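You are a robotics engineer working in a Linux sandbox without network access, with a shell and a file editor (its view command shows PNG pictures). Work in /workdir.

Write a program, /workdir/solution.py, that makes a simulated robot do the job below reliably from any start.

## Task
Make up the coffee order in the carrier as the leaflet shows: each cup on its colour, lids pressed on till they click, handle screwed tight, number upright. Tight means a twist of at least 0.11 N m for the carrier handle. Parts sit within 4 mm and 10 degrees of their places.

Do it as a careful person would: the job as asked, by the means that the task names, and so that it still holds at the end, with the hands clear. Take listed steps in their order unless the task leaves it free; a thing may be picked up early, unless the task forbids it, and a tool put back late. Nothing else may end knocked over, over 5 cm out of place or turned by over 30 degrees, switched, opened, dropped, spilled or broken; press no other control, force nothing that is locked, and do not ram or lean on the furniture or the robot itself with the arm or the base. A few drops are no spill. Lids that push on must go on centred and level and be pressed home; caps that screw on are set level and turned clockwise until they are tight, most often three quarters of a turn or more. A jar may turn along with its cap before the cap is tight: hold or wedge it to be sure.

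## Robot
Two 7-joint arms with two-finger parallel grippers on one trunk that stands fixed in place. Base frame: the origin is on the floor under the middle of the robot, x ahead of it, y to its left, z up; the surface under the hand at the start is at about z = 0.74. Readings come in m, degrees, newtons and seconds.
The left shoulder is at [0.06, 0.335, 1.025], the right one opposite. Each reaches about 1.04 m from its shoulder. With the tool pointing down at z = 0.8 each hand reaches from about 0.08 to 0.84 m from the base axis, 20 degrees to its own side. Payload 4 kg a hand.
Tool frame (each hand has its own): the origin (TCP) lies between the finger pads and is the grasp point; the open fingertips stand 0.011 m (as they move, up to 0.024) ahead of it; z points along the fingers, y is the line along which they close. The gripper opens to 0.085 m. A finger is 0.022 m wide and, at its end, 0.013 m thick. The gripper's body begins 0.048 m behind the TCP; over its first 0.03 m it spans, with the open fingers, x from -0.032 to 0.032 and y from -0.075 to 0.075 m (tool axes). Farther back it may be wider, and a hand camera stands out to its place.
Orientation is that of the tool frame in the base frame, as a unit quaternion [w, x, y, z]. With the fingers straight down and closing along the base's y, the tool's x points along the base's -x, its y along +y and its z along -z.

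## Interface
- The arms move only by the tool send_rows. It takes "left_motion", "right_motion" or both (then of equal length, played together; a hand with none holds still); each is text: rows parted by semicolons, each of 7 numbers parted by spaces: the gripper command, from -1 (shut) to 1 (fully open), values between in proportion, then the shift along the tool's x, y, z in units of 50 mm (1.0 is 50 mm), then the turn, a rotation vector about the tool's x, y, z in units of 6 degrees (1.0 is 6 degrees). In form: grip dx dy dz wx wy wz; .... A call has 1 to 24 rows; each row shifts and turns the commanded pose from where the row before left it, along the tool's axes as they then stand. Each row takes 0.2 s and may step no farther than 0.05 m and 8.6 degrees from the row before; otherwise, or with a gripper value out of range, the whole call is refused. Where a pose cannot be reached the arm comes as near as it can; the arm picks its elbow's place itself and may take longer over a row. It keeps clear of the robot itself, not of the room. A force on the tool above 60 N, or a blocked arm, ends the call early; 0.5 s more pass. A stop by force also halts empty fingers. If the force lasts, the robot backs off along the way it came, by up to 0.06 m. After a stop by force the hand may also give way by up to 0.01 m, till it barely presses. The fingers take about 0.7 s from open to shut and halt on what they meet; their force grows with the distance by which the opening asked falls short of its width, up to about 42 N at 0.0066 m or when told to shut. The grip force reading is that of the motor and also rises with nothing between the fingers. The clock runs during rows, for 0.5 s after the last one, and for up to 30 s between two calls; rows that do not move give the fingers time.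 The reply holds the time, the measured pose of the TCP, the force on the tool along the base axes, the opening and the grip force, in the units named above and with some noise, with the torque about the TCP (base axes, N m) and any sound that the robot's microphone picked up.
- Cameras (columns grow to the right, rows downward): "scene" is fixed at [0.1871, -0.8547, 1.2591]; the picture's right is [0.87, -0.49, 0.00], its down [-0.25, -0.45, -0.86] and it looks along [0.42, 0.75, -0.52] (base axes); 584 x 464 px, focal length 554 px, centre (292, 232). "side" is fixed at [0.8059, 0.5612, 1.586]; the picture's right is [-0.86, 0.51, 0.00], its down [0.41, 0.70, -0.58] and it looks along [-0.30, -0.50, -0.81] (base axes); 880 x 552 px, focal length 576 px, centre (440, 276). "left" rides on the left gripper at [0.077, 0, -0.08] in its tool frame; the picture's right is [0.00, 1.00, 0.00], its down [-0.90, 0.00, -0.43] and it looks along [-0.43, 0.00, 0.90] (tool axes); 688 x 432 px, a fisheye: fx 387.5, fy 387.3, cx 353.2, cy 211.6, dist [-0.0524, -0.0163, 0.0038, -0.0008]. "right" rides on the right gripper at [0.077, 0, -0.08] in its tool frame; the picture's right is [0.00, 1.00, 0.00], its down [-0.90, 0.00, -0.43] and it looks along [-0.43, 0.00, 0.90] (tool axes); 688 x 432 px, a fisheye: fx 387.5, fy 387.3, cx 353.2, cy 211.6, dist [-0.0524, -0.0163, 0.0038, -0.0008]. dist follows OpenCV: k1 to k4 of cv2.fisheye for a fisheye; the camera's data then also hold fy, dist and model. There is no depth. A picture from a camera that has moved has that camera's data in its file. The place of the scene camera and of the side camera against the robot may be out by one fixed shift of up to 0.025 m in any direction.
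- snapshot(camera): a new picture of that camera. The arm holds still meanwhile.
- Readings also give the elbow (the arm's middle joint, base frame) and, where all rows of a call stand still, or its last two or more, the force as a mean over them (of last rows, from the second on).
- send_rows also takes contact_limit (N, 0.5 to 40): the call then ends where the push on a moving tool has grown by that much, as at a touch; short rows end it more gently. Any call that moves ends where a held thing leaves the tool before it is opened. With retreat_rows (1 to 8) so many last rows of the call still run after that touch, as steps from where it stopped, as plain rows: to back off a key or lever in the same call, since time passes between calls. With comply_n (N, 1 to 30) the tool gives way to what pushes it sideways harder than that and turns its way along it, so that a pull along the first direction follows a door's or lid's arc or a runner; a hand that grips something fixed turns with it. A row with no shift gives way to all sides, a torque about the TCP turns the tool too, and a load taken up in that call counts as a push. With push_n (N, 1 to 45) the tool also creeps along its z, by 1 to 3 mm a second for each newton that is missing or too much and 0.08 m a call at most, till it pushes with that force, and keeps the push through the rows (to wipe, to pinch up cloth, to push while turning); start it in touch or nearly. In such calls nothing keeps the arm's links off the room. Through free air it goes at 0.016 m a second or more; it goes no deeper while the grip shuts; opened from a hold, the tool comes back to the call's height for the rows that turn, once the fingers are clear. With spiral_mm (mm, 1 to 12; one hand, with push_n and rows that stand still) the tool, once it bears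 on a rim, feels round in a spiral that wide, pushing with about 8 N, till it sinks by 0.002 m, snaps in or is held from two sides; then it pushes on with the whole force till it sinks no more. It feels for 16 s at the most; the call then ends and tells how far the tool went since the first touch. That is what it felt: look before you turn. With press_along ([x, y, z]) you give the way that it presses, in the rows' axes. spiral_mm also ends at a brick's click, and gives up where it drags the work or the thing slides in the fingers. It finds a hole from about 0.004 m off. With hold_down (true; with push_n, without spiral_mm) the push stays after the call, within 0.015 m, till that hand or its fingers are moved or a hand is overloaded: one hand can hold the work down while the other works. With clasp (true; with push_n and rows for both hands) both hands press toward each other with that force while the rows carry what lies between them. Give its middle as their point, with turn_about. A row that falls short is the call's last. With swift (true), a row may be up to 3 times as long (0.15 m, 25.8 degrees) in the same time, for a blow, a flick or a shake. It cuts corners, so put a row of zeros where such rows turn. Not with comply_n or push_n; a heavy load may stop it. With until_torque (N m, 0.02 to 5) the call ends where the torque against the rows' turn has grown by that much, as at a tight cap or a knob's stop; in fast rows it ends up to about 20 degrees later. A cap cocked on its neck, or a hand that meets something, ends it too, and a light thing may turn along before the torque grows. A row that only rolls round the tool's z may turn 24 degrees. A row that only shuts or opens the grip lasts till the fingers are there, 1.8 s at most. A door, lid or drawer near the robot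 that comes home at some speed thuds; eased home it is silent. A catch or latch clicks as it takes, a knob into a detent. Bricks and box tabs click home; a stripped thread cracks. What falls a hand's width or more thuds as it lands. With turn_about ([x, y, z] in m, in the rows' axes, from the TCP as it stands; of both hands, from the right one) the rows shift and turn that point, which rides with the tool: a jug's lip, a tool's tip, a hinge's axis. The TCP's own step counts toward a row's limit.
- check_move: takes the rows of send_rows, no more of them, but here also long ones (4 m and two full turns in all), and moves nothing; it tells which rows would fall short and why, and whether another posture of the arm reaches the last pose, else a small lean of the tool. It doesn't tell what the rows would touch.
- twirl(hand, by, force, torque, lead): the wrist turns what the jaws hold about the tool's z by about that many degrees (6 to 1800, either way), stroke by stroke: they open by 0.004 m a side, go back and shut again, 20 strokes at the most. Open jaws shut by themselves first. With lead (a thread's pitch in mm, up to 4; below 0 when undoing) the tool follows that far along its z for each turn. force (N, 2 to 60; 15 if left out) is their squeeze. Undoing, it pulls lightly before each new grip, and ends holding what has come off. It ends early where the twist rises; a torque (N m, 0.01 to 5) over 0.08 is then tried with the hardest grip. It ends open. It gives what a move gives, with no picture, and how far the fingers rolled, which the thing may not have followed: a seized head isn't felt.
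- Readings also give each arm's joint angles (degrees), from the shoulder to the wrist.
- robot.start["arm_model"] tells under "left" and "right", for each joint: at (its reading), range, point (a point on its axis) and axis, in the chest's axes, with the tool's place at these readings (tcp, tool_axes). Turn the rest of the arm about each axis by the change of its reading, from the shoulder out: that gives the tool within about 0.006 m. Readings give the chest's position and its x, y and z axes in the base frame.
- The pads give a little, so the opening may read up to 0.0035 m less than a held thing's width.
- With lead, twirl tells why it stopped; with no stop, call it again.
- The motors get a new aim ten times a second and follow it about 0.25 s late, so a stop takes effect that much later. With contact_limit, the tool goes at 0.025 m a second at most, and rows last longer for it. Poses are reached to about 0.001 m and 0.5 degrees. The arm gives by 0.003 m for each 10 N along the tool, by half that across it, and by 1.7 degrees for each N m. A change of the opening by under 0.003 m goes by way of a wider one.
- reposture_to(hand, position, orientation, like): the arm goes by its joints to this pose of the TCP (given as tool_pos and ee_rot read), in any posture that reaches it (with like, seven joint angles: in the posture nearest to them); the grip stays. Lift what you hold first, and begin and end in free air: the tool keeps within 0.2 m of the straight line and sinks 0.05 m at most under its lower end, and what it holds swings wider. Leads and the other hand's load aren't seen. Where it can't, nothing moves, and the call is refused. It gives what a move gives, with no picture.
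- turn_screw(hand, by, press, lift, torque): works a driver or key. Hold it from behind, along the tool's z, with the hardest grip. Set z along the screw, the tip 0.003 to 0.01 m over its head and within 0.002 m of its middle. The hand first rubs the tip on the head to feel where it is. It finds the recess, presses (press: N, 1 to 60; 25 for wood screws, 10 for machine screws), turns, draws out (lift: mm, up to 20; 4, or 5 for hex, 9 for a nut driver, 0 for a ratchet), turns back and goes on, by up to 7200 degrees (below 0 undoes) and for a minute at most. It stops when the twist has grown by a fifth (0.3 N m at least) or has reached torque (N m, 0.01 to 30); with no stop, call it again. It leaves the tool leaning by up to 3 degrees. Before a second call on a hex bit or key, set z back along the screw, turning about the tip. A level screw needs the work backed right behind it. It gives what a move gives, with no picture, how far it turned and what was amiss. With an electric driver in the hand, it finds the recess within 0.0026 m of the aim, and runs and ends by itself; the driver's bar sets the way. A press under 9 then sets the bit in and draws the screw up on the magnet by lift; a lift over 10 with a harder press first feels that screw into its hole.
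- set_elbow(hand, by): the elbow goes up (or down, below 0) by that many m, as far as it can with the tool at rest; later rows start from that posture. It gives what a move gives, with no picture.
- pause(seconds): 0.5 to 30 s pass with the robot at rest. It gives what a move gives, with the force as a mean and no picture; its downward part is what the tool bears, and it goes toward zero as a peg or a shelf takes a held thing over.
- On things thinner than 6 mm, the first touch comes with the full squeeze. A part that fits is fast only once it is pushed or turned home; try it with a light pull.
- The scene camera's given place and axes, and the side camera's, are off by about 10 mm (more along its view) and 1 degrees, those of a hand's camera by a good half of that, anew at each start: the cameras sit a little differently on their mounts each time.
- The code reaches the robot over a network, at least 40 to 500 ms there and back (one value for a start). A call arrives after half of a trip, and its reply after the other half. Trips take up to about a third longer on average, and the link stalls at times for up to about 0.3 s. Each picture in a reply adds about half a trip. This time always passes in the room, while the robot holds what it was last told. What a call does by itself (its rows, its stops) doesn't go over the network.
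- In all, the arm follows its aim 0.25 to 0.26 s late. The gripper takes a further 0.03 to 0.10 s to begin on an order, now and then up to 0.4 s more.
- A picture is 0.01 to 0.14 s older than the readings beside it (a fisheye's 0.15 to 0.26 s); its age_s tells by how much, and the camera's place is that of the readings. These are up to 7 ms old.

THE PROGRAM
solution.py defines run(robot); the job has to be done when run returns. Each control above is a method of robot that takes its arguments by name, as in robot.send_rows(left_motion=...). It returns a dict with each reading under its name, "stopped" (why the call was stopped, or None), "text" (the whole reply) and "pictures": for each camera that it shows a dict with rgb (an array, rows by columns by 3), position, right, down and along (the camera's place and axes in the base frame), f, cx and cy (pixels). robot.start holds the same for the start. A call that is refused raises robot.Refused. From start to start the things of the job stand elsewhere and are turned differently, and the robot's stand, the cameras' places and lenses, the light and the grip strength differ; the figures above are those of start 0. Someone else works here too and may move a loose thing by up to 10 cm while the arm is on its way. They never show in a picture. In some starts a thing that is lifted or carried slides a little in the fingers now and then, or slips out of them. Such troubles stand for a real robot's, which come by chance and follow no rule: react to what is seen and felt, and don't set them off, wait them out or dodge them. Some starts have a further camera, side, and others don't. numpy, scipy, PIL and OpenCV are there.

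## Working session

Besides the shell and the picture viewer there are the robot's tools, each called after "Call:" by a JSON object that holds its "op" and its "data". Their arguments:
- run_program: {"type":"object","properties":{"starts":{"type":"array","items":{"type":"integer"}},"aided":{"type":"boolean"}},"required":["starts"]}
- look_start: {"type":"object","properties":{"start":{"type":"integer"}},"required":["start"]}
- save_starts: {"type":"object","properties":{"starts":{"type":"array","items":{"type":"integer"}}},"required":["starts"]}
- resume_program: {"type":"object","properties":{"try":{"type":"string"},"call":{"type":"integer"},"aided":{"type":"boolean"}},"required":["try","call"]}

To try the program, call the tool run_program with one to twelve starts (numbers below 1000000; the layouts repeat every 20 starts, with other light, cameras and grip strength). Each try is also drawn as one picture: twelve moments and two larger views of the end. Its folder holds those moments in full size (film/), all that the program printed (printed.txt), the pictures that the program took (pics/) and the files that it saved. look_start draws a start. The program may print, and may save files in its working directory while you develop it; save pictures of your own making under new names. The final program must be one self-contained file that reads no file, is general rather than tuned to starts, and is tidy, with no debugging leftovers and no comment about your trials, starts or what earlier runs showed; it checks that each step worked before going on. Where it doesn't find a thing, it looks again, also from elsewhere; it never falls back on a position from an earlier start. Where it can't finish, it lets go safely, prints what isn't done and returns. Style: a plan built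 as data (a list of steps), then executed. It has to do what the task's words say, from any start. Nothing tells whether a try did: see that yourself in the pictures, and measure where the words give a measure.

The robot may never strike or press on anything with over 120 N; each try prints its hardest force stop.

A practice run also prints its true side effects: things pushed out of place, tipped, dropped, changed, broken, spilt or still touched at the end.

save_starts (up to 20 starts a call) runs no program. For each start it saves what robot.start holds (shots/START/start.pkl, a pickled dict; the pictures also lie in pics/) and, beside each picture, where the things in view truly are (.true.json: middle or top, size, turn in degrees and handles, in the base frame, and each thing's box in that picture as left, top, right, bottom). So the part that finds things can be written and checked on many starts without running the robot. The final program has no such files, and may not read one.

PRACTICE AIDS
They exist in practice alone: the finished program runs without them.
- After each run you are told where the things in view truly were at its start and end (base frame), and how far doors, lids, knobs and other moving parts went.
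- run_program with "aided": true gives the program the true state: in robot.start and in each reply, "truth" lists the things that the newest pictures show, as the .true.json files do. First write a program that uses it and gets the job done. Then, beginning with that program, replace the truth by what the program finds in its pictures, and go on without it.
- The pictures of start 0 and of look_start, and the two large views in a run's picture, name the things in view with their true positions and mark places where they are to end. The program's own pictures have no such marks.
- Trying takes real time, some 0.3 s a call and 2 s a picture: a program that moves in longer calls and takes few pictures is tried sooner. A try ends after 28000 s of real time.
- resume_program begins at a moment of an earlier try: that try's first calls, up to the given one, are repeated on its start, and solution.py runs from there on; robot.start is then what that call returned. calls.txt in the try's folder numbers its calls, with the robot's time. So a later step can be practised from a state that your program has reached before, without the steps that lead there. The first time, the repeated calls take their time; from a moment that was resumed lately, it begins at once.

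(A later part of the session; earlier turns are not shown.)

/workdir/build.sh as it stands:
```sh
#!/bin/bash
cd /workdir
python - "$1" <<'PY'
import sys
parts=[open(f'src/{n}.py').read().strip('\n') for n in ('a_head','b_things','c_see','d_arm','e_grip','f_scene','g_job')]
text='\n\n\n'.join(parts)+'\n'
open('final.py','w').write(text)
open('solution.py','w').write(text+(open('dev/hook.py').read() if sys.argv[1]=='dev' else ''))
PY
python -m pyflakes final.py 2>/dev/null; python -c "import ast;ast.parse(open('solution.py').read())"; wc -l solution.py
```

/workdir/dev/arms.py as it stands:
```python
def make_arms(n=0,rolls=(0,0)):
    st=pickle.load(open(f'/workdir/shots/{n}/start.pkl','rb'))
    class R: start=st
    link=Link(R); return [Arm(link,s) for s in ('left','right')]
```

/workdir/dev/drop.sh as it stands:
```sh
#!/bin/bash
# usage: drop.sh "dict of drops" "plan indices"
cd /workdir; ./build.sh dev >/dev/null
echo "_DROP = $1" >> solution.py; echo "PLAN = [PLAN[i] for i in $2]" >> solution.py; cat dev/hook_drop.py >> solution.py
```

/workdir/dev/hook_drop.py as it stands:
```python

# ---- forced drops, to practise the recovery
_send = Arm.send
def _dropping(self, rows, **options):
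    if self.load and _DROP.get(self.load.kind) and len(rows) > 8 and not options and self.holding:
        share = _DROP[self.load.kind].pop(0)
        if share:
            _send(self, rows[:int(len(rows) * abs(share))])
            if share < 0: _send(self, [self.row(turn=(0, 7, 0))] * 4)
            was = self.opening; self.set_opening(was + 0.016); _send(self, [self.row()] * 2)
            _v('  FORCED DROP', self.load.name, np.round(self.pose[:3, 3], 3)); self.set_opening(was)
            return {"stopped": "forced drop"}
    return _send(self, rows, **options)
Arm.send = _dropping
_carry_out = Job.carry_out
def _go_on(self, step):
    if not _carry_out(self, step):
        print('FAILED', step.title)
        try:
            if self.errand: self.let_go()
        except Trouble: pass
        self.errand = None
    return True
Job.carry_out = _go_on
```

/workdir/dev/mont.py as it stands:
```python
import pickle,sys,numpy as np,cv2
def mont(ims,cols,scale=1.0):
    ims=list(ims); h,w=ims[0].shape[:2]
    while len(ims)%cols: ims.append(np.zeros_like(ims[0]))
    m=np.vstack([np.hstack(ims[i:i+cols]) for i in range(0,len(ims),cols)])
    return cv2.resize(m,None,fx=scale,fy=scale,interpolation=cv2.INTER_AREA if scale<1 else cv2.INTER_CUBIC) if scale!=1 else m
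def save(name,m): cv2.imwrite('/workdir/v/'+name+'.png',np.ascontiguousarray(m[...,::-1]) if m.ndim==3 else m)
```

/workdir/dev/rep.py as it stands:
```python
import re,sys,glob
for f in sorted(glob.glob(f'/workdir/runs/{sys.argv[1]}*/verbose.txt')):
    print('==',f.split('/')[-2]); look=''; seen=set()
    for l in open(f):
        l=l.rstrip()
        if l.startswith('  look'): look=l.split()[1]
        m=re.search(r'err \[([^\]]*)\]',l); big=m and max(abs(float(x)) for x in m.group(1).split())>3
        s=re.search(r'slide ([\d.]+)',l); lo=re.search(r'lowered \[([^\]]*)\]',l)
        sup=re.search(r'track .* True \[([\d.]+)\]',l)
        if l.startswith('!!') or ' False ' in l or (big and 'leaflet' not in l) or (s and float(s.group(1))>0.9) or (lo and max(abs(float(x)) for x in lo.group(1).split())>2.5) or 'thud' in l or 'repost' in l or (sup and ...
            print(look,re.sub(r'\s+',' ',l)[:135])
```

Call:
{"op": "run_program", "data": {"starts": [121,126], "aided": true}}

```text
start 121: the program ran to its end; ended at 918 s after 478 calls; force stops 0; side effects: none; picture: runs/026_start121/film.png
truly, at the start (base frame, m): cup carrier middle [0.599, -0.07, 0.754], turned -90.0 degrees; red espresso cup middle [0.774, -0.06, 0.771], turned 60.0 degrees; green espresso cup middle [0.53, 0.102, 0.771], turned 179.0 degrees; blue espresso cup middle [0.607, 0.251, 0.771], turned 130.0 degrees; yellow espresso cup middle [0.824, 0.334, 0.771], turned -82.0 degrees; milk portion middle [0.727, 0.106, 0.753], turned -20.0 degrees; wrapped biscuit middle [0.758, -0.347, 0.784], turned -90.0 degrees; milk portion middle [0.798, 0.06, 0.753], turned 103.0 degrees; wrapped biscuit middle [0.758, -0.412, 0.784], turned -90.0 degrees; number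 tag middle [0.758, -0.275, 0.784], turned -90.0 degrees; espresso lid middle [0.467, -0.246, 0.748], turned 108.0 degrees; espresso lid middle [0.669, -0.434, 0.748], turned -17.0 degrees; espresso lid middle [0.593, -0.323, 0.748], turned -84.0 degrees; espresso lid middle [0.485, -0.358, 0.748], turned 28.0 degrees; carrier handle middle [0.648, -0.237, 0.797], turned -111.0 degrees; wooden caddy middle [0.758, -0.317, 0.755], turned -90.0 degrees
truly, at the end (base frame, m): cup carrier middle [0.604, -0.063, 0.754], turned -89.0 degrees; red espresso cup middle [0.661, 0.011, 0.776], turned 66.0 degrees; green espresso cup middle [0.665, -0.136, 0.776], turned 150.0 degrees; blue espresso cup middle [0.574, 0.011, 0.776], turned 141.0 degrees; yellow espresso cup middle [0.577, -0.137, 0.776], turned -61.0 degrees; milk portion middle [0.677, -0.062, 0.758], turned 74.0 degrees; wrapped biscuit middle [0.521, -0.139, 0.775], turned -89.0 degrees; milk portion middle [0.562, -0.064, 0.758], turned 104.0 degrees; wrapped biscuit middle [0.518, 0.01, 0.775], turned -89.0 degrees; number tag middle [0.519, -0.065, 0.775], turned -89.0 degrees; espresso lid middle [0.574, 0.011, 0.81], turned 169.0 degrees; espresso lid middle [0.661, 0.011, 0.81], turned 24.0 degrees; espresso lid middle [0.665, -0.136, 0.81], turned -103.0 degrees; espresso lid middle [0.577, -0.137, 0.81], turned 99.0 degrees; carrier handle middle [0.619, -0.063, 0.809], turned -85.0 degrees; hazelnut syrup bottle middle [0.6, 0.8, 0.812], turned -90.0 degrees
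put in the milk portions: the milk has been moved
The order is made up.

start 126: the program ran to its end; ended at 965 s after 483 calls; force stops 0; side effects: none; picture: runs/026_start126/film.png
truly, at the start (base frame, m): cup carrier middle [0.563, 0.125, 0.754], turned -85.0 degrees; red espresso cup middle [0.372, 0.314, 0.771], turned 9.0 degrees; green espresso cup middle [0.572, 0.343, 0.771], turned 171.0 degrees; blue espresso cup middle [0.465, 0.413, 0.771], turned 155.0 degrees; yellow espresso cup middle [0.468, 0.314, 0.771], turned -38.0 degrees; milk portion middle [0.367, 0.132, 0.753], turned -84.0 degrees; wrapped biscuit middle [0.625, -0.184, 0.784], turned -88.0 degrees; milk portion middle [0.665, 0.42, 0.753], turned 36.0 degrees; wrapped biscuit middle [0.627, -0.249, 0.784], turned -88.0 degrees; number tag middle [0.622, -0.112, 0.784], turned -88.0 degrees; espresso lid middle [0.39, -0.056, 0.748], turned 155.0 degrees; espresso lid middle [0.377, -0.245, 0.748], turned -87.0 degrees; espresso lid middle [0.765, -0.255, 0.748], turned -161.0 degrees; espresso lid middle [0.489, -0.251, 0.748], turned 133.0 degrees; carrier handle middle [0.699, -0.107, 0.797], turned 106.0 degrees; wooden caddy middle [0.624, -0.154, 0.755], turned -88.0 degrees
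truly, at the end (base frame, m): cup carrier middle [0.568, 0.126, 0.754], turned -85.0 degrees; red espresso cup middle [0.62, 0.205, 0.776], turned 14.0 degrees; green espresso cup middle [0.634, 0.057, 0.776], turned -174.0 degrees; blue espresso cup middle [0.533, 0.199, 0.776], turned 120.0 degrees; yellow espresso cup middle [0.545, 0.051, 0.776], turned -33.0 degrees; milk portion middle [0.642, 0.133, 0.758], turned -69.0 degrees; wrapped biscuit middle [0.489, 0.045, 0.775], turned -85.0 degrees; milk portion middle [0.525, 0.123, 0.758], turned -29.0 degrees; wrapped biscuit middle [0.478, 0.192, 0.775], turned -85.0 degrees; number tag middle [0.483, 0.12, 0.775], turned -85.0 degrees; espresso lid middle [0.62, 0.205, 0.81], turned -130.0 degrees; espresso lid middle [0.533, 0.199, 0.81], turned -42.0 degrees; espresso lid middle [0.634, 0.057, 0.81], turned -156.0 degrees; espresso lid middle [0.545, 0.051, 0.81], turned -163.0 degrees; carrier handle middle [0.583, 0.128, 0.809], turned 136.0 degrees
The order is made up.
```

```bash
cd /workdir; grep -n -E "DETOUR|!!|->" runs/026_start121/verbose.txt | head -40; echo; grep -n -E "DETOUR|!!|->" runs/026_start126/verbose.txt | head -30; python dev/rep.py 026 | head -40
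```

```text
21:handle ->  (0, 0, 0.017) right p0 score 6.7 106.7
90:milk ->  (0, -0.058, 0.005) left p8 score 1.2 353.7
96:!! 367.8 put in the milk portions: the milk has been moved
102:milk ->  (0, -0.058, 0.005) left p20 score -0.4 378.6
117:milk ->  (0, 0.058, 0.005) right p14 score -3.3 411.5
132:blue cup -> blue (-0.074, -0.044, 0.005) left p0 score 6.7 446.2
148:green cup -> green (0.074, 0.044, 0.005) right p0 score 5.5 488.3
163:yellow cup -> yellow (0.074, -0.044, 0.005) left p14 score 4.7 532.1
178:red cup -> red (-0.074, 0.044, 0.005) right p14 score 0.9 574.4
194:lid -> yellow (0.074, -0.044, 0.062) right p0 score 6.9 617.1
210:lid -> green (0.074, 0.044, 0.062) right p0 score 6.8 658.6
226:lid -> blue (-0.074, -0.044, 0.062) right p0 score 6.7 694.4
242:lid -> red (-0.074, 0.044, 0.062) right p4 score 6.5 727.1
258:biscuit ->  (-0.074, -0.101, 0.005) right p4 score 2.8 760.9
275:biscuit ->  (0.074, -0.101, 0.005) right p4 score 2.5 799.9
292:tag ->  (0, -0.101, 0.005) right p4 score 4.1 832.8
328:!! 918.2 The order is made up.

21:handle ->  (0, 0, 0.017) right p4 score 5.8 113.6
89:milk ->  (0, -0.058, 0.005) left p-4 score 2.6 380.0
104:milk ->  (0, 0.058, 0.005) left p-4 score 1.5 417.1
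119:blue cup -> blue (-0.074, -0.044, 0.005) left p0 score 7.2 451.3
134:green cup -> green (0.074, 0.044, 0.005) left p0 score 6.9 486.4
149:yellow cup -> yellow (0.074, -0.044, 0.005) left p0 score 6.5 521.8
164:red cup -> red (-0.074, 0.044, 0.005) left p-8 score 5.6 560.7
179:lid -> yellow (0.074, -0.044, 0.062) right p0 score 6.7 595.2
195:lid -> red (-0.074, 0.044, 0.062) left p0 score 5.6 642.0
211:lid -> green (0.074, 0.044, 0.062) right p8 score 5.5 689.8
227:lid -> blue (-0.074, -0.044, 0.062) left p0 score 5.2 732.4
244:biscuit ->  (-0.074, -0.101, 0.005) right p0 score 3.1 781.8
261:biscuit ->  (0.074, -0.101, 0.005) right p0 score 2.8 827.8
278:tag ->  (0, -0.101, 0.005) right p0 score 4.4 868.5
314:!! 965.0 The order is made up.
== 026_start121
34  presence milk 0.0 err [ 57.9 -17.4 -0.2] tilt 0.0/0
34  track milk False [0.04] by [0. 0. 0.] err [ 57.9 -17.4 -0.2] tilt 0.0/0
34 !! 367.8 put in the milk portions: the milk has been moved
36  track milk False [0.0] by [0. 0. 0.] err [ 57.9 -17.4 -0.2] tilt 0.0/0
45  track_held milk None ['slide 6.8 x0.7 t0.0', 0.77] by [ 0.9 0.3 -6.8] err [ 0.7 0.6 -1.1] tilt 0.7/2
65  track_held red cup None ['slide 11.6 x0.6 t0.0', 0.6] by [ 0.1 0.6 -11.6] err [-1.8 2.1 -2. ] tilt 0.8/4
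65  lowered [-0.7 1.4 3.1] 611.4
95  track_held biscuit None ['slide 2.8 x0.1 t0.0', 0.6] by [-0.4 0.9 -2.8] err [-0.5 0.3 -0.7] tilt 0.7/1 yaw 0.1
104 !! 918.2 The order is made up.
== 026_start126
100 !! 965.0 The order is made up.
```

```bash
cd /workdir; dev/drop.sh "{'milk':[0.4,0,0.6],'biscuit':[0.4,0,0.55],'tag':[0.45,-0.3]}" "[0,1,2,4,7,8]"; wc -l solution.py
```

```text
1777 solution.py
```

Call:
{"op": "run_program", "data": {"starts": [103,105,108], "aided": true}}

```text
start 103: the program ran to its end; ended at 949 s after 623 calls; force stops 0; side effects: none; picture: runs/027_start103/film.png
truly, at the start (base frame, m): cup carrier middle [0.549, -0.12, 0.754], turned -90.0 degrees; red espresso cup middle [0.518, 0.312, 0.771], turned -68.0 degrees; green espresso cup middle [0.613, 0.318, 0.771], turned -15.0 degrees; blue espresso cup middle [0.662, 0.13, 0.771], turned 87.0 degrees; yellow espresso cup middle [0.751, -0.192, 0.771], turned -109.0 degrees; milk portion middle [0.784, 0.241, 0.753], turned 3.0 degrees; wrapped biscuit middle [0.672, -0.414, 0.784], turned -91.0 degrees; milk portion middle [0.514, 0.055, 0.753], turned 106.0 degrees; wrapped biscuit middle [0.671, -0.479, 0.784], turned -91.0 degrees; number tag middle [0.673, -0.342, 0.784], turned -91.0 degrees; espresso lid middle [0.423, -0.3, 0.748], turned -56.0 degrees; espresso lid middle [0.513, -0.454, 0.748], turned 94.0 degrees; espresso lid middle [0.828, -0.416, 0.748], turned 40.0 degrees; espresso lid middle [0.549, -0.575, 0.748], turned -169.0 degrees; carrier handle middle [0.525, -0.367, 0.797], turned -41.0 degrees; wooden caddy middle [0.673, -0.384, 0.755], turned -91.0 degrees
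truly, at the end (base frame, m): cup carrier middle [0.549, -0.12, 0.754], turned -90.0 degrees; red espresso cup middle [0.518, 0.312, 0.771], turned -68.0 degrees; green espresso cup middle [0.613, 0.318, 0.771], turned -15.0 degrees; blue espresso cup middle [0.662, 0.13, 0.771], turned 87.0 degrees; yellow espresso cup middle [0.751, -0.192, 0.771], turned -109.0 degrees; milk portion middle [0.506, -0.12, 0.758], turned -103.0 degrees; wrapped biscuit middle [0.464, -0.045, 0.775], turned -90.0 degrees; milk portion middle [0.61, -0.046, 0.758], turned 112.0 degrees; wrapped biscuit middle [0.568, -0.39, 0.754], turned 83.0 degrees; number tag middle [0.544, -0.275, 0.741], turned -68.0 degrees; espresso lid middle [0.423, -0.3, 0.748], turned -56.0 degrees; espresso lid middle [0.513, -0.454, 0.748], turned 94.0 degrees; espresso lid middle [0.828, -0.416, 0.748], turned 40.0 degrees; espresso lid middle [0.549, -0.575, 0.748], turned -169.0 degrees; carrier handle middle [0.564, -0.12, 0.815], turned -11.0 degrees; hazelnut syrup bottle middle [0.55, 0.75, 0.812], turned -90.0 degrees
put in the milk portions: the left hand did not arrive: forced drop
put in the milk portions: the right hand did not arrive: forced drop
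put in the milk portions: no hand can bring the milk to its place
put in the milk portions: no hand can bring the milk to its place
put in the milk portions: no hand can bring the milk to its place
put in the milk portions: no hand can bring the milk to its place
put in the milk portions: no hand can bring the milk to its place
put in the milk portions: no hand can bring the milk to its place
put in the milk portions: no hand can bring the milk to its place
put in the milk portions: no hand can bring the milk to its place
FAILED put in the milk portions
put in the biscuits: the right hand did not arrive: forced drop
put in the biscuits: the biscuit is not to be seen
put in the biscuits: the biscuit is not to be seen
put in the biscuits: the biscuit is not to be seen
put in the biscuits: the biscuit is not to be seen
put in the biscuits: the biscuit is not to be seen
put in the biscuits: the biscuit is not under the hand
put in the biscuits: the biscuit is not under the hand
put in the biscuits: the biscuit is not under the hand
put in the biscuits: the biscuit is not under the hand
FAILED put in the biscuits
put in the number tag: the right hand did not arrive: forced drop
put in the number tag: the tag is not under the hand
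put in the number tag: the tag is not under the hand
put in the number tag: the tag is not under the hand
put in the number tag: the tag is not under the hand
put in the number tag: the tag is not under the hand
put in the number tag: the right hand did not arrive: forced drop
put in the number tag: no hand can bring the tag to its place
put in the number tag: no hand can bring the tag to its place
put in the number tag: no hand can bring the tag to its place
FAILED put in the number tag
The order is made up.

start 105: the program ran to its end; ended at 1035 s after 500 calls; force stops 0; side effects: none; picture: runs/027_start105/film.png
truly, at the start (base frame, m): cup carrier middle [0.549, -0.02, 0.754], turned -90.0 degrees; red espresso cup middle [0.561, 0.186, 0.771], turned -44.0 degrees; green espresso cup middle [0.583, 0.45, 0.771], turned 122.0 degrees; blue espresso cup middle [0.705, 0.394, 0.771], turned -61.0 degrees; yellow espresso cup middle [0.594, 0.287, 0.771], turned -125.0 degrees; milk portion middle [0.647, 0.142, 0.753], turned -46.0 degrees; wrapped biscuit middle [0.708, -0.234, 0.784], turned -102.0 degrees; milk portion middle [0.706, 0.227, 0.753], turned -138.0 degrees; wrapped biscuit middle [0.694, -0.297, 0.784], turned -102.0 degrees; number tag middle [0.723, -0.163, 0.784], turned -102.0 degrees; espresso lid middle [0.467, -0.215, 0.748], turned 80.0 degrees; espresso lid middle [0.479, -0.325, 0.748], turned -163.0 degrees; espresso lid middle [0.595, -0.234, 0.748], turned 162.0 degrees; espresso lid middle [0.62, -0.404, 0.748], turned -23.0 degrees; carrier handle middle [0.733, 0.056, 0.797], turned 36.0 degrees; wooden caddy middle [0.714, -0.205, 0.755], turned -102.0 degrees
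truly, at the end (base frame, m): cup carrier middle [0.549, -0.02, 0.754], turned -90.0 degrees; red espresso cup middle [0.561, 0.186, 0.771], turned -44.0 degrees; green espresso cup middle [0.583, 0.45, 0.771], turned 122.0 degrees; blue espresso cup middle [0.705, 0.394, 0.771], turned -61.0 degrees; yellow espresso cup middle [0.594, 0.287, 0.771], turned -125.0 degrees; milk portion middle [0.505, -0.019, 0.758], turned -115.0 degrees; wrapped biscuit middle [0.464, 0.053, 0.775], turned -90.0 degrees; milk portion middle [0.622, -0.019, 0.758], turned 80.0 degrees; wrapped biscuit middle [0.708, -0.107, 0.759], turned -138.0 degrees; number tag middle [0.564, -0.168, 0.741], turned -95.0 degrees; espresso lid middle [0.467, -0.215, 0.748], turned 80.0 degrees; espresso lid middle [0.479, -0.325, 0.748], turned -163.0 degrees; espresso lid middle [0.595, -0.234, 0.748], turned 162.0 degrees; espresso lid middle [0.62, -0.404, 0.748], turned -23.0 degrees; carrier handle middle [0.564, -0.02, 0.815], turned 27.0 degrees
put in the milk portions: the left hand did not arrive: forced drop
put in the milk portions: the milk has been moved
put in the milk portions: the left hand did not arrive: forced drop
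put in the biscuits: the right hand did not arrive: forced drop
put in the biscuits: the biscuit is not under the hand
put in the biscuits: the right hand did not arrive: forced drop
put in the biscuits: the biscuit is not under the hand
put in the biscuits: the biscuit is not to be seen
put in the biscuits: the biscuit is not to be seen
put in the biscuits: no hand can bring the biscuit to its place
put in the biscuits: no hand can bring the biscuit to its place
put in the biscuits: no hand can bring the biscuit to its place
put in the biscuits: no hand can bring the biscuit to its place
FAILED put in the biscuits
put in the number tag: the right hand did not arrive: forced drop
put in the number tag: the fingers did not close on the tag
put in the number tag: the caddy is not to be seen
put in the number tag: no hand can bring the tag to its place
put in the number tag: no hand can bring the tag to its place
put in the number tag: no hand can bring the tag to its place
put in the number tag: no hand can bring the tag to its place
put in the number tag: no hand can bring the tag to its place
put in the number tag: no hand can bring the tag to its place
put in the number tag: no hand can bring the tag to its place
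FAILED put in the number tag
The order is made up.

start 108: the program ran to its end; ended at 1147 s after 547 calls; force stops 0; side effects: none; picture: runs/027_start108/film.png
truly, at the start (base frame, m): cup carrier middle [0.42, 0.024, 0.754], turned -86.0 degrees; red espresso cup middle [0.314, 0.284, 0.771], turned 95.0 degrees; green espresso cup middle [0.415, 0.277, 0.771], turned 44.0 degrees; blue espresso cup middle [0.386, 0.398, 0.771], turned 70.0 degrees; yellow espresso cup middle [0.66, 0.107, 0.771], turned -26.0 degrees; milk portion middle [0.65, 0.251, 0.753], turned 95.0 degrees; wrapped biscuit middle [0.625, -0.132, 0.784], turned -77.0 degrees; milk portion middle [0.75, 0.246, 0.753], turned -162.0 degrees; wrapped biscuit middle [0.64, -0.195, 0.784], turned -77.0 degrees; number tag middle [0.608, -0.061, 0.784], turned -77.0 degrees; espresso lid middle [0.381, -0.204, 0.748], turned -100.0 degrees; espresso lid middle [0.338, -0.368, 0.748], turned 165.0 degrees; espresso lid middle [0.552, -0.302, 0.748], turned -177.0 degrees; espresso lid middle [0.445, -0.447, 0.748], turned 116.0 degrees; carrier handle middle [0.527, 0.207, 0.797], turned -78.0 degrees; wooden caddy middle [0.618, -0.102, 0.755], turned -77.0 degrees
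truly, at the end (base frame, m): cup carrier middle [0.42, 0.024, 0.754], turned -86.0 degrees; red espresso cup middle [0.314, 0.284, 0.771], turned 95.0 degrees; green espresso cup middle [0.415, 0.277, 0.771], turned 44.0 degrees; blue espresso cup middle [0.386, 0.398, 0.771], turned 70.0 degrees; yellow espresso cup middle [0.66, 0.107, 0.771], turned -26.0 degrees; milk portion middle [0.377, 0.021, 0.758], turned 8.0 degrees; wrapped biscuit middle [0.33, 0.092, 0.775], turned -83.0 degrees; milk portion middle [0.494, 0.029, 0.758], turned 101.0 degrees; wrapped biscuit middle [0.339, -0.056, 0.775], turned -89.0 degrees; number tag middle [0.471, 0.017, 0.768], turned 92.0 degrees; espresso lid middle [0.381, -0.204, 0.748], turned -100.0 degrees; espresso lid middle [0.338, -0.368, 0.748], turned 165.0 degrees; espresso lid middle [0.552, -0.302, 0.748], turned -177.0 degrees; espresso lid middle [0.445, -0.447, 0.748], turned 116.0 degrees; carrier handle middle [0.435, 0.024, 0.815], turned -105.0 degrees
put in the milk portions: the milk has been moved
put in the milk portions: the left hand did not arrive: forced drop
put in the milk portions: the left hand did not arrive: forced drop
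put in the biscuits: the right hand did not arrive: forced drop
put in the biscuits: the right hand did not arrive: forced drop
put in the biscuits: the biscuit is not under the hand
put in the biscuits: the biscuit does not go into its place
put in the number tag: the right hand did not arrive: forced drop
put in the number tag: the tag is not under the hand
put in the number tag: the tag is not to be seen
put in the number tag: the fingers did not close on the tag
put in the number tag: the tag is not under the hand
put in the number tag: the tag is not under the hand
put in the number tag: the fingers did not close on the tag
put in the number tag: no hand can bring the tag to its place
put in the number tag: no hand can bring the tag to its place
put in the number tag: no hand can bring the tag to its place
FAILED put in the number tag
The order is made up.
```

```bash
cd /workdir; awk '/FORCED DROP milk/{c++} c>=2' runs/027_start103/verbose.txt | cut -c1-170 | head -90
```

```text
  FORCED DROP milk [ 0.594 -0.047  0.835]
!! 251.1 put in the milk portions: the right hand did not arrive: forced drop
  look 34 right 257.0 [ 0.581 -0.111  0.946] h23 p10 [17 32 -8 82  6 55 -4]
     track carrier True [0.83] by [ 1.7 -1.2  0. ] err [ 0.6 -0.   0.6] tilt 0.0/0 yaw -0.5
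  look 35 right 260.0 [0.583 0.022 0.985] h34 p10 [ 28  40 -11  61   8  69  -4]
     track milk False [0.0] by [0. 0. 0.] err [-94.9 100.4  -4.9] tilt 0.0/180
     find_again milk False [0.0, 0.01, 0.21, 0.0, 0.05, 0.0, 0.15, 0.3, 0.03, 0.02, 0.0, 0.12, 0.0, 0.0, 0.11, 0.16, 0.0, 0.0] by [0. 0. 0.] err [-94.9 100.4  -4.9] tilt 
  look 36 right 267.3 [0.546 0.035 0.986] h105 p10 [ 18  45 -30  56  12  78  61]
     track milk False [0.0] by [0. 0. 0.] err [-94.9 100.4  -4.9] tilt 0.0/180
     find_again milk False [0.08, 0.0, 0.11, 0.33, 0.05, 0.17, 0.08, 0.0, 0.3, 0.04, 0.14, 0.0, 0.14, 0.05, 0.18, 0.08, 0.19, 0.05] by [0. 0. 0.] err [-94.9 100.4  -4.9] 
  look 37 right 279.0 [ 0.58  -0.015  0.985] h-35 p10 [ 39  41   7  58   4  77 -70]
     track milk False [0.0] by [0. 0. 0.] err [-94.9 100.4  -4.9] tilt 0.0/180
     find_again milk True [0.03, 0.0, 0.19, 0.33, 0.06, 0.0, 0.04, 0.17, 0.52, 0.0, 0.06, 0.03, 0.04, 0.35, 0.17, 0.29] by [161.9  74.7   3.6] err [ 66.9 175.1  -1.3] til
!! 279.0 put in the milk portions: no hand can bring the milk to its place
!! 279.0 put in the milk portions: no hand can bring the milk to its place
!! 279.0 put in the milk portions: no hand can bring the milk to its place
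!! 279.0 put in the milk portions: no hand can bring the milk to its place
!! 279.0 put in the milk portions: no hand can bring the milk to its place
!! 279.0 put in the milk portions: no hand can bring the milk to its place
!! 279.0 put in the milk portions: no hand can bring the milk to its place
!! 279.0 put in the milk portions: no hand can bring the milk to its place
!! 279.0 FAILED put in the milk portions
biscuit ->  (0.074, -0.101, 0.005) right p0 score 5.4 279.0
  look 38 right 312.7 [ 0.667 -0.48   0.912] h-1 p0 [-14  49  -2  54   1  75  11]
     track caddy True [0.78] by [ 2.5 -0.4  0. ] err [ 1.4 -0.6  1.6] tilt 0.0/0 yaw -0.2
     track biscuit True [0.77] by [ 0.5 -0.1 -0. ] err [ 1.9 -0.7  0.1] tilt 0.9/0 yaw 0.0
  look 39 right 315.4 [ 0.674 -0.48   0.847] h-1 p-1 [-14  54  -2  56   1  70  11]
     track caddy True [0.69] by [-0.4  0.1 -0. ] err [ 0.9 -0.6  1.6] tilt 0.0/0 yaw -0.3
     track biscuit True [0.69] by [ 0.2 -0.1 -0. ] err [ 1.4 -0.7  0. ] tilt 1.2/0 yaw -0.3
    gripped 0.0281 16.1
  look 40 right 320.6 [ 0.673 -0.479  0.813] h-1 p-1 [-14  56  -1  58   1  65  11]
  FORCED DROP biscuit [ 0.566 -0.428  0.83 ]
!! 327.6 put in the biscuits: the right hand did not arrive: forced drop
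  look 41 right 333.4 [ 0.694 -0.386  0.946] h-5 p10 [-5 42 -1 64  0 64  0]
     track caddy True [0.79] by [-0.4  0.2 -0. ] err [ 0.6 -0.3  1.6] tilt 0.0/0 yaw -0.3
  look 42 right 337.0 [ 0.585 -0.111  0.947] h23 p10 [17 33 -8 81  6 56 -3]
     track carrier True [0.84] by [0.2 0.2 0. ] err [0.8 0.2 0.6] tilt 0.0/0 yaw -0.5
  look 43 right 341.5 [ 0.646 -0.462  0.976] h-12 p10 [-11  35   2  70  -1  64   1]
     track biscuit True [0.63] by [ 3.4 -0.  -0.2] err [  3.5 -65.5  -0.2] tilt 7.1/0 yaw -0.3
     presence biscuit 0.0 err [  3.5 -65.5  -0.2] tilt 7.1/0 yaw -0.3
     find_again biscuit False [0.27, 0.19] by [0. 0. 0.] err [  3.5 -65.5  -0.2] tilt 7.1/0 yaw -0.3
  look 44 right 346.1 [ 0.635 -0.43   0.976] h58 p10 [-25  40 -20  65   3  72  66]
     track biscuit True [0.48] by [ 0.   0.1 -0. ] err [  3.5 -65.5  -0.2] tilt 7.1/0 yaw -0.3
     presence biscuit 0.05 err [  3.5 -65.5  -0.2] tilt 7.1/0 yaw -0.3
     find_again biscuit False [0.32, 0.22, 0.09] by [0. 0. 0.] err [  3.5 -65.5  -0.2] tilt 7.1/0 yaw -0.3
  look 45 right 352.7 [ 0.622 -0.482  0.976] h-82 p10 [  0  38  21  66  -4  72 -65]
     track biscuit False [0.35] by [0. 0. 0.] err [  3.5 -65.5  -0.2] tilt 7.1/0 yaw -0.3
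     find_again biscuit False [0.41, 0.02, 0.23, 0.24] by [0. 0. 0.] err [  3.5 -65.5  -0.2] tilt 7.1/0 yaw -0.3
  look 46 left 362.0 [0.415 0.152 0.996] h40 p10 [ 28  13  -6 102  12  62 -80]
  look 47 left 364.8 [0.655 0.109 0.995] h40 p25 [ 32  40   1  61  24  71 -78]
  look 48 left 367.9 [0.676 0.398 0.996] h40 p25 [  1  31   0  78  20  52 -51]
  look 49 left 370.7 [0.422 0.457 0.99 ] h40 p5 [-20  10  -2 106   2  58 -23]
  look 50 right 376.6 [ 0.416 -0.153  0.994] h-40 p10 [ 26  13  -9 102  13  62 -81]
  look 51 right 379.6 [ 0.655 -0.108  0.996] h-40 p25 [ 30  40  -1  61  26  71 -79]
  look 52 right 382.8 [ 0.676 -0.399  0.996] h-40 p25 [  0  31  -3  78  22  53 -52]
  look 53 right 385.6 [ 0.423 -0.455  0.989] h-40 p5 [-22  10  -6 105   3  58 -24]
     find_again biscuit False [0.33, 0.15, 0.23] by [0. 0. 0.] err [  3.5 -65.5  -0.2] tilt 7.1/0 yaw -0.3
!! 385.6 put in the biscuits: the biscuit is not to be seen
  look 54 right 397.1 [ 0.695 -0.387  0.947] h-5 p10 [-12  43 -14  63  11  64  -6]
     track caddy True [0.81] by [-0.1  0.1  0. ] err [ 0.5 -0.2  1.6] tilt 0.0/0 yaw -0.2
  look 55 right 400.5 [ 0.584 -0.111  0.948] h23 p10 [  8  35 -23  80  16  57 -11]
     track carrier True [0.85] by [-0.   0.3  0. ] err [0.8 0.5 0.6] tilt 0.0/0 yaw -0.5
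  look 56 right 405.3 [ 0.6   -0.483  1.073] h-16 p10 [-23  28 -13  66   6  76  -4]
     track biscuit False [0.31] by [0. 0. 0.] err [  3.5 -65.3  -0.2] tilt 7.1/0 yaw -0.2
     find_again biscuit False [0.29, 0.22] by [0. 0. 0.] err [  3.5 -65.3  -0.2] tilt 7.1/0 yaw -0.2
  look 57 right 409.7 [ 0.58  -0.422  1.074] h55 p10 [-32  30 -30  65   6  82  60]
     track biscuit False [0.34] by [0. 0. 0.] err [  3.5 -65.3  -0.2] tilt 7.1/0 yaw -0.2
     find_again biscuit False [0.26, 0.21, 0.1] by [0. 0. 0.] err [  3.5 -65.3  -0.2] tilt 7.1/0 yaw -0.2
  look 58 right 416.8 [ 0.552 -0.523  1.074] h-85 p10 [-14  27   2  66   8  82 -68]
     track biscuit False [0.32] by [0. 0. 0.] err [  3.5 -65.3  -0.2] tilt 7.1/0 yaw -0.2
     find_again biscuit False [0.33, 0.37] by [0. 0. 0.] err [  3.5 -65.3  -0.2] tilt 7.1/0 yaw -0.2
  look 59 left 425.3 [0.416 0.108 0.994] h-40 p10 [  6  14 -29 103   7  54   1]
  look 60 left 428.2 [0.655 0.152 0.995] h-40 p25 [ -7  33 -29  80   7  46  20]
  look 61 left 431.4 [0.674 0.442 0.996] h-40 p25 [-38  40 -35  69   2  60  52]
  look 62 left 434.4 [0.424 0.384 0.992] h-40 p5 [-40  12 -34 106   4  60  44]
  look 63 right 441.7 [ 0.416 -0.107  0.993] h40 p10 [  2  14 -35 103   9  54  -1]
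  look 64 right 444.6 [ 0.655 -0.152  0.997] h40 p25 [ -9  34 -34  80  11  47  17]
  look 65 right 447.8 [ 0.674 -0.44   0.995] h40 p25 [-40  41 -40  69   6  59  50]
  look 66 right 450.8 [ 0.424 -0.384  0.991] h40 p5 [-44  13 -39 105   5  61  43]
     find_again biscuit False [0.28, 0.16, 0.25, 0.19, 0.14, 0.31, 0.16, 0.11, 0.32] by [0. 0. 0.] err [  3.5 -65.3  -0.2] tilt 7.1/0 yaw -0.2
!! 450.8 put in the biscuits: the biscuit is not to be seen
  look 67 right 463.3 [ 0.695 -0.386  0.948] h-5 p10 [-15  43 -21  63  17  65  -9]
     track caddy True [0.81] by [-0.   0.1  0. ] err [ 0.4 -0.1  1.6] tilt 0.0/0 yaw -0.2
  look 68 right 467.0 [ 0.583 -0.112  0.948] h23 p10 [  5  35 -29  80  20  58 -14]
     track carrier True [0.84] by [ 0.1 -0.2 -0. ] err [0.8 0.3 0.6] tilt 0.0/0 yaw -0.5
  look 69 right 471.2 [ 0.606 -0.442  1.078] h-11 p10 [-23  28 -21  65  11  77  -7]
     track biscuit True [0.45] by [-2.8  0.6  0.2] err [  0.7 -64.6   0.1] tilt 2.3/0 yaw -0.4
     presence biscuit 0.0 err [  0.7 -64.6   0.1] tilt 2.3/0 yaw -0.4
     find_again biscuit False [0.18, 0.15, 0.29, 0.07] by [0. 0. 0.] err [  0.7 -64.6   0.1] tilt 2.3/0 yaw -0.4
  look 70 right 475.5 [ 0.577 -0.382  1.08 ] h59 p10 [-33  31 -41  66  11  83  55]
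```

```bash
cd /workdir; cat dev/off2.py dev/show.py dev/t28.py
```

```text
import pickle,glob,sys,time,json
sys.path.insert(0,'/workdir/dev')
from mont import *
exec(compile(open('/workdir/final.py').read(),'final.py','exec'))
exec(open('/workdir/dev/truthworld.py').read())
np.set_printoptions(precision=3,suppress=True,linewidth=180)
class FA:
    def __init__(s,pose=None,width=None): s.mount=np.eye(4); s.calibrated=False; s.pose=pose; s.width=width
_SH={}; _KEEP=[]
def load(run): _SH.clear(); return pickle.load(open(glob.glob(f'/workdir/runs/{run}/log.pkl')[0],'rb'))
def mkview(e,mount=None,L=None):
    a=FA(e['tool'],e['width']); a.mount=e['mount']; a.calibrated=e['calibrated']
    v=View(e['pic'],a,[a,FA(*e['other'])])
    if L is not None:
        if (id(L),e['side']) not in _SH: _SH[id(L),e['side']]=table_shade([mkview(x) for x in L[:8] if x['side']==e['side']]); _KEEP[:]=[L]
        a.table_shade=_SH[id(L),e['side']]
    if L is not None: a.mount=[x for x in L if x['side']==e['side']][-1]['mount']; a.calibrated=True
    return v
def scene_of(e):
    S=Scene(); S.table_z=e['table_z']; S.things=[Thing(k,p.copy(),c,None,pl) for k,p,c,b,pl in e['things']]
    for t,x in zip(S.things,e['things']): t.base=None if x[3] is None else S.things[x[3]]
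    return S
def draw(view,group,others,half=70,zoom=3,col=(255,0,255)):
    I=np.eye(4); ed=edges_of(group,I,view,[o for o in others if o not in group]); tr=traced(ed,I,2.0) if len(ed.points) else None
    o=view.pixels(group[0].middle)-half; M=np.array([[zoom,0,-o[0]*zoom],[0,zoom,-o[1]*zoom]])
    im=cv2.warpAffine(np.uint8(view.rgb*(0.6+0.4*view.clear[...,None])),M,(int(round(2*half*zoom)),)*2,flags=cv2.INTER_CUBIC)
    for p in view.pixels(ed.points): cv2.circle(im,np.int32((p-o)*zoom*16).tolist(),20,col,-1,cv2.LINE_AA,4)
    if tr:
        for p,m in zip(view.pixels(tr.points),misses([tr],I)):
            if abs(m)<1.2: cv2.circle(im,np.int32((p-o)*zoom*16).tolist(),20,(0,255,0),-1,cv2.LINE_AA,4)
    return im
PAL={0:(40,40,60),TABLE:(225,215,170),WHITE:(255,255,255),BLACK:(0,0,0),BROWN:(150,100,50),COFFEE:(80,40,20),ORANGE:(255,140,0),RED:(255,0,0),GREEN:(0,180,0),BLUE:(0,0,255),YELLOW:(255,255,0)}
def painted(v):
    im=np.zeros(v.rgb.shape,np.uint8)
    for k,c in PAL.items(): im[v.paints==k]=c
    return im
_fit=fit; SUP=[]
def fit(group,*a,**k):
    r=_fit(group,*a,**k); SUP.append(round(r.support,2)); return r
exec(open('/workdir/dev/off2.py').read())
L=load(sys.argv[1]); ims=[]
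for n in map(int,sys.argv[2].split(',')):
    e=L[n]; v=mkview(e); S=scene_of(e); im=np.uint8(v.rgb).copy()
    if e['errand'] is not None and len(sys.argv)<4:
        th=S.things[e['errand']]
        if e['hold'] is not None: th.pose=e['tool']@e['hold']
        for p in v.pixels(edges_of([th],np.eye(4),v,[]).points): cv2.circle(im,np.int32(p*16).tolist(),12,(255,0,255),-1,cv2.LINE_AA,4)
    cv2.putText(im,str(n),(5,25),0,0.9,(255,0,0),2); ims.append(im)
save('show',mont(ims,2,0.9 if len(ims)<5 else 0.75))
exec(open('/workdir/dev/off2.py').read()); exec(open('/workdir/dev/arms.py').read())
def job_of(S,n):
    J=Job.__new__(Job); J.arms=make_arms(n); J.scene=S; J.failures=[]; J.attempt=0; return J
def plan(J,th,seats):
    for k in range(4):
        t0=time.time(); w=[x for s in seats for x in J.ways_in(th,s,J.scene.relief(th))]
        if w: b=max(w,key=lambda x:x.score); print('   direct',b.arm.side,round(b.score,1),round(float(pitch_of(b.take)))); return
        try: e=J.detour(th,seats)
        except Trouble as t: print('   ',t,round(time.time()-t0)); return
        b=e.transfer; print('   detour',b.arm.side,round(b.score,1),round(float(pitch_of(b.take))),b.rest[:3,3],round(tilt_of(b.rest)),round(time.time()-t0),'s'); th.pose=b.rest
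        if th.kind=='milk' and tilt_of(th.pose)>95: y=np.degrees(np.arctan2(th.pose[1,2],th.pose[0,2]))+90; th.pose=upright(*th.pose[:2,3],0,y)@resting('milk',80,J.scene.table_z).pose
if __name__=='__main__':
    L=load('025_start121'); S=scene_of(L[-1]); th=[t for t in S.all('milk') if t.pose[1,3]>0.08][0]; plan(job_of(S,1),th,[PLAN[4].seats[0]])
    L=load('025_start126')
    for n in (42,):
        e=L[n]; v=mkview(e,L=L); S=scene_of(L[41]); th=S.things[e['errand']]; SUP.clear()
        ok=S.find_again(th,[v],around(frame((0.43,0.08,0)))); print(n,ok,th.middle,tilt_of(th.pose),SUP)
        if n==42: keep=S,th
        m=Thing('milk',S.carrier.pose@upright(0,-MILK_WELL_Y,FLOOR_Z)); print('   empty well',S.track(m,[v]),presence(m,v,S.things))
    plan(job_of(keep[0],6),keep[1],[PLAN[4].seats[0]])
    for run,n,step in (('024_start110',31,7),('024_start110',42,8),('024_start114',22,7),('024_start114',33,7),('024_start114',64,8)):
        L=load(run); e=L[n]; v=mkview(e,L=L); S=scene_of(L[min(n+1,len(L)-1)] if n in(31,42) else e); th=S.things[e['errand']]
        ok=n in(31,42) or S.find_again(th,[v],around(th.pose,reach=0.25)); print(run,n,ok,th.name,th.middle,round(tilt_of(th.pose))); plan(job_of(S,int(run[-3:])%20),th,PLAN[step].seats[-1:])
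```

```bash
cd /workdir; python dev/show.py 027_start103 35,37,43,44
```

```text
(no output)
```

View /workdir/v/show.png

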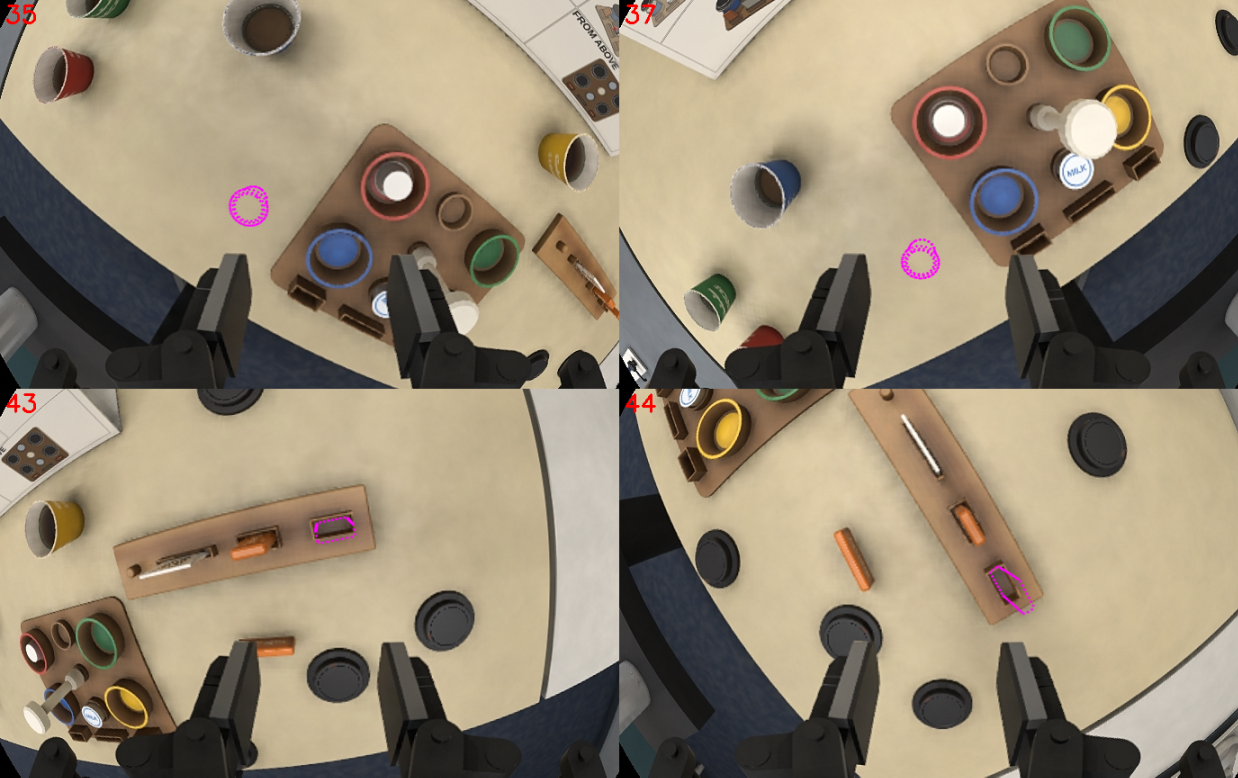

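```bash
cd /workdir; awk '/FORCED DROP tag/{c++} c>=1' runs/027_start103/verbose.txt | grep -v "track carrier\|track caddy" | cut -c1-150 | head -70
```

```text
  FORCED DROP tag [ 0.568 -0.279  0.83 ]
!! 796.1 put in the number tag: the right hand did not arrive: forced drop
  look 133 right 802.0 [ 0.694 -0.386  0.946] h-5 p10 [-22  47 -38  63  30  68 -17]
  look 134 right 805.5 [ 0.585 -0.112  0.947] h23 p10 [ -2  40 -44  79  33  62 -23]
  look 135 right 809.4 [ 0.652 -0.311  0.977] h3 p10 [-19  40 -42  71  29  68 -19]
     track tag True [0.62] by [ 5.   1.2 -0.3] err [113.5 -61.9  13.7] tilt 8.4/0 yaw 1.1
tag ->  (0, -0.101, 0.005) right p-8 score 4.7 809.4
  look 136 right 812.4 [ 0.683 -0.339  0.909] h-0 p-9 [-10  61 -35  36  29  95 -10]
     track tag False [0.36] by [0. 0. 0.] err [113.  -62.8  13.7] tilt 8.4/0 yaw 1.1
  look 137 right 814.9 [ 0.683 -0.34   0.845] h0 p-8 [-12  64 -36  44  30  86 -12]
     track tag False [0.39] by [0. 0. 0.] err [112.6 -62.9  13.7] tilt 8.4/0 yaw 1.1
!! 814.9 put in the number tag: the tag is not under the hand
  look 138 right 821.3 [ 0.693 -0.387  0.948] h-5 p10 [-22  47 -38  63  31  68 -18]
  look 139 right 824.9 [ 0.582 -0.111  0.948] h23 p10 [ -2  39 -45  80  33  61 -23]
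  look 140 right 828.8 [ 0.702 -0.344  0.952] h-1 p10 [-17  47 -38  60  31  70 -17]
     track tag True [0.6] by [ 5.2 -0.5 -1.2] err [118.9 -62.8  12.5] tilt 18.2/0 yaw 0.2
tag ->  (0, -0.101, 0.005) right p9 score 1.3 828.8
  look 141 right 831.2 [ 0.689 -0.34   0.91 ] h-1 p9 [-18  48 -37  67  31  64 -19]
     track tag True [0.68] by [ 0.3  0.7 -0.1] err [119.4 -62.1  12.4] tilt 19.4/0 yaw -0.2
  look 142 right 833.6 [ 0.69  -0.341  0.846] h-1 p8 [-18  53 -36  69  34  58 -21]
     track tag False [0.31] by [0. 0. 0.] err [118.7 -62.4  12.4] tilt 19.4/0 yaw -0.2
!! 833.6 put in the number tag: the tag is not under the hand
  look 143 right 840.0 [ 0.694 -0.386  0.946] h-5 p10 [-22  47 -38  63  30  68 -17]
  look 144 right 843.4 [ 0.584 -0.109  0.947] h23 p10 [ -2  40 -45  79  33  62 -24]
  look 145 right 847.0 [ 0.705 -0.343  0.952] h-1 p10 [-18  48 -39  60  31  70 -17]
     track tag True [0.68] by [ 0.1 -0.3 -0. ] err [119.2 -62.3  12.4] tilt 19.4/0 yaw 0.1
tag ->  (0, -0.101, 0.005) right p-5 score 3.2 847.0
  look 146 right 849.8 [ 0.692 -0.341  0.91 ] h-1 p-5 [-10  59 -34  40  28  90 -11]
     track tag False [0.35] by [0. 0. 0.] err [118.9 -62.7  12.4] tilt 19.4/0 yaw 0.1
  look 147 right 852.5 [ 0.691 -0.342  0.844] h-1 p-6 [-12  62 -33  46  28  82 -13]
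     track tag False [0.33] by [0. 0. 0.] err [118.8 -63.   12.4] tilt 19.4/0 yaw -0.1
!! 852.5 put in the number tag: the tag is not under the hand
  look 148 right 858.8 [ 0.694 -0.388  0.946] h-5 p10 [-20  46 -34  63  27  67 -15]
  look 149 right 862.1 [ 0.582 -0.11   0.945] h23 p10 [  0  39 -41  80  30  60 -21]
  look 150 right 866.0 [ 0.706 -0.344  0.953] h-1 p10 [-16  47 -35  59  28  70 -15]
     track tag True [0.69] by [ 0.3 -0.4 -0.1] err [119.1 -62.1  12.3] tilt 20.0/0 yaw -0.1
tag ->  (0, -0.101, 0.005) right p-0 score 2.6 866.0
  look 151 right 868.7 [ 0.691 -0.34   0.91 ] h-1 p0 [-13  54 -33  52  27  79 -14]
     track tag True [0.5] by [-3.3 -2.6  0.8] err [116.3 -65.6  13.1] tilt 18.7/0 yaw -0.3
  look 152 right 871.1 [ 0.688 -0.345  0.844] h-1 p1 [-15  56 -33  60  30  68 -16]
     track tag False [0.39] by [0. 0. 0.] err [115.5 -65.4  13.1] tilt 18.7/0 yaw -0.2
!! 871.1 put in the number tag: the tag is not under the hand
  look 153 right 876.9 [ 0.694 -0.386  0.947] h-5 p10 [-20  46 -34  63  27  67 -16]
  look 154 right 880.3 [ 0.583 -0.111  0.946] h23 p10 [  0  39 -41  80  30  60 -22]
  look 155 right 883.8 [ 0.704 -0.346  0.952] h-1 p10 [-16  47 -35  60  28  69 -15]
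     track tag True [0.71] by [ 1.7  0.6 -0.6] err [117.9 -64.5  12.4] tilt 21.7/0 yaw 0.0
tag ->  (0, -0.101, 0.005) right p-14 score 1.3 883.8
  look 156 right 887.0 [ 0.692 -0.343  0.909] h-1 p-14 [ -4  70 -29  13  27 111  -3]
     track tag False [0.39] by [0. 0. 0.] err [117.6 -65.4  12.4] tilt 21.7/0 yaw 0.4
  look 157 right 889.4 [ 0.692 -0.345  0.842] h-0 p-14 [ -6  71 -29  26  26  99  -6]
     track tag False [0.42] by [0. 0. 0.] err [117.1 -65.5  12.4] tilt 21.7/0 yaw 0.0
!! 889.4 put in the number tag: the tag is not under the hand
  look 158 right 896.0 [ 0.693 -0.385  0.947] h-5 p10 [-20  46 -33  63  26  67 -15]
  look 159 right 899.5 [ 0.585 -0.112  0.944] h23 p10 [  0  38 -39  80  29  60 -21]
  look 160 right 903.1 [ 0.706 -0.345  0.95 ] h-1 p10 [-16  47 -33  59  26  69 -14]
     find_again tag True [0.04, 0.08, 0.09, 0.28, 0.0, 0.0, 0.07, 0.06, 0.3, 0.25, 0.82, 0.53] by [-116.9   66.9  -12.4] err [1.  2.3 0.1] tilt 0.0/0 
tag ->  (0, -0.101, 0.005) right p14 score 2.8 903.1
  look 161 right 908.8 [ 0.564 -0.276  0.91 ] h-2 p14 [-14  29 -32 101  28  41 -33]
     track tag True [0.66] by [-0.  -1.8 -0. ] err [1.  0.4 0.1] tilt 0.6/0 yaw 179.6
  look 162 right 911.1 [ 0.565 -0.278  0.832] h-2 p13 [-10  37 -26 105  35  31 -39]
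     track tag True [0.77] by [-0.3 -0.7 -0. ] err [ 0.6 -0.3  0.1] tilt 0.4/0 yaw 179.5
    gripped 0.05 12.9
  look 163 right 916.0 [ 0.565 -0.28   0.797] h-1 p14 [ -7  40 -21 107  39  25 -43]
  FORCED DROP tag [ 0.561 -0.273  0.831]
!! 923.5 put in the number tag: the right hand did not arrive: forced drop
  look 164 right 930.8 [ 0.583 -0.111  0.946] h23 p10 [  3  37 -34  80  24  59 -18]
  look 165 right 934.0 [ 0.586 -0.273  0.951] h7 p10 [-13  31 -30  88  19  55 -15]
     track tag False [0.16] by [0. 0. 0.] err [22.6 -4.3 29.1] tilt 0.4/90 yaw 156.5
     find_again tag True [0.84, 0.5, 0.36, 0.03, 0.19, 0.23, 0.27, 0.26, 0.4, 0.01, 0.37, 0.41, 0.32] by [-22.9   3.8 -30.3] err [-0.2 -0.5 -1.2] tilt
!! 934.0 put in the number tag: no hand can bring the tag to its place
```

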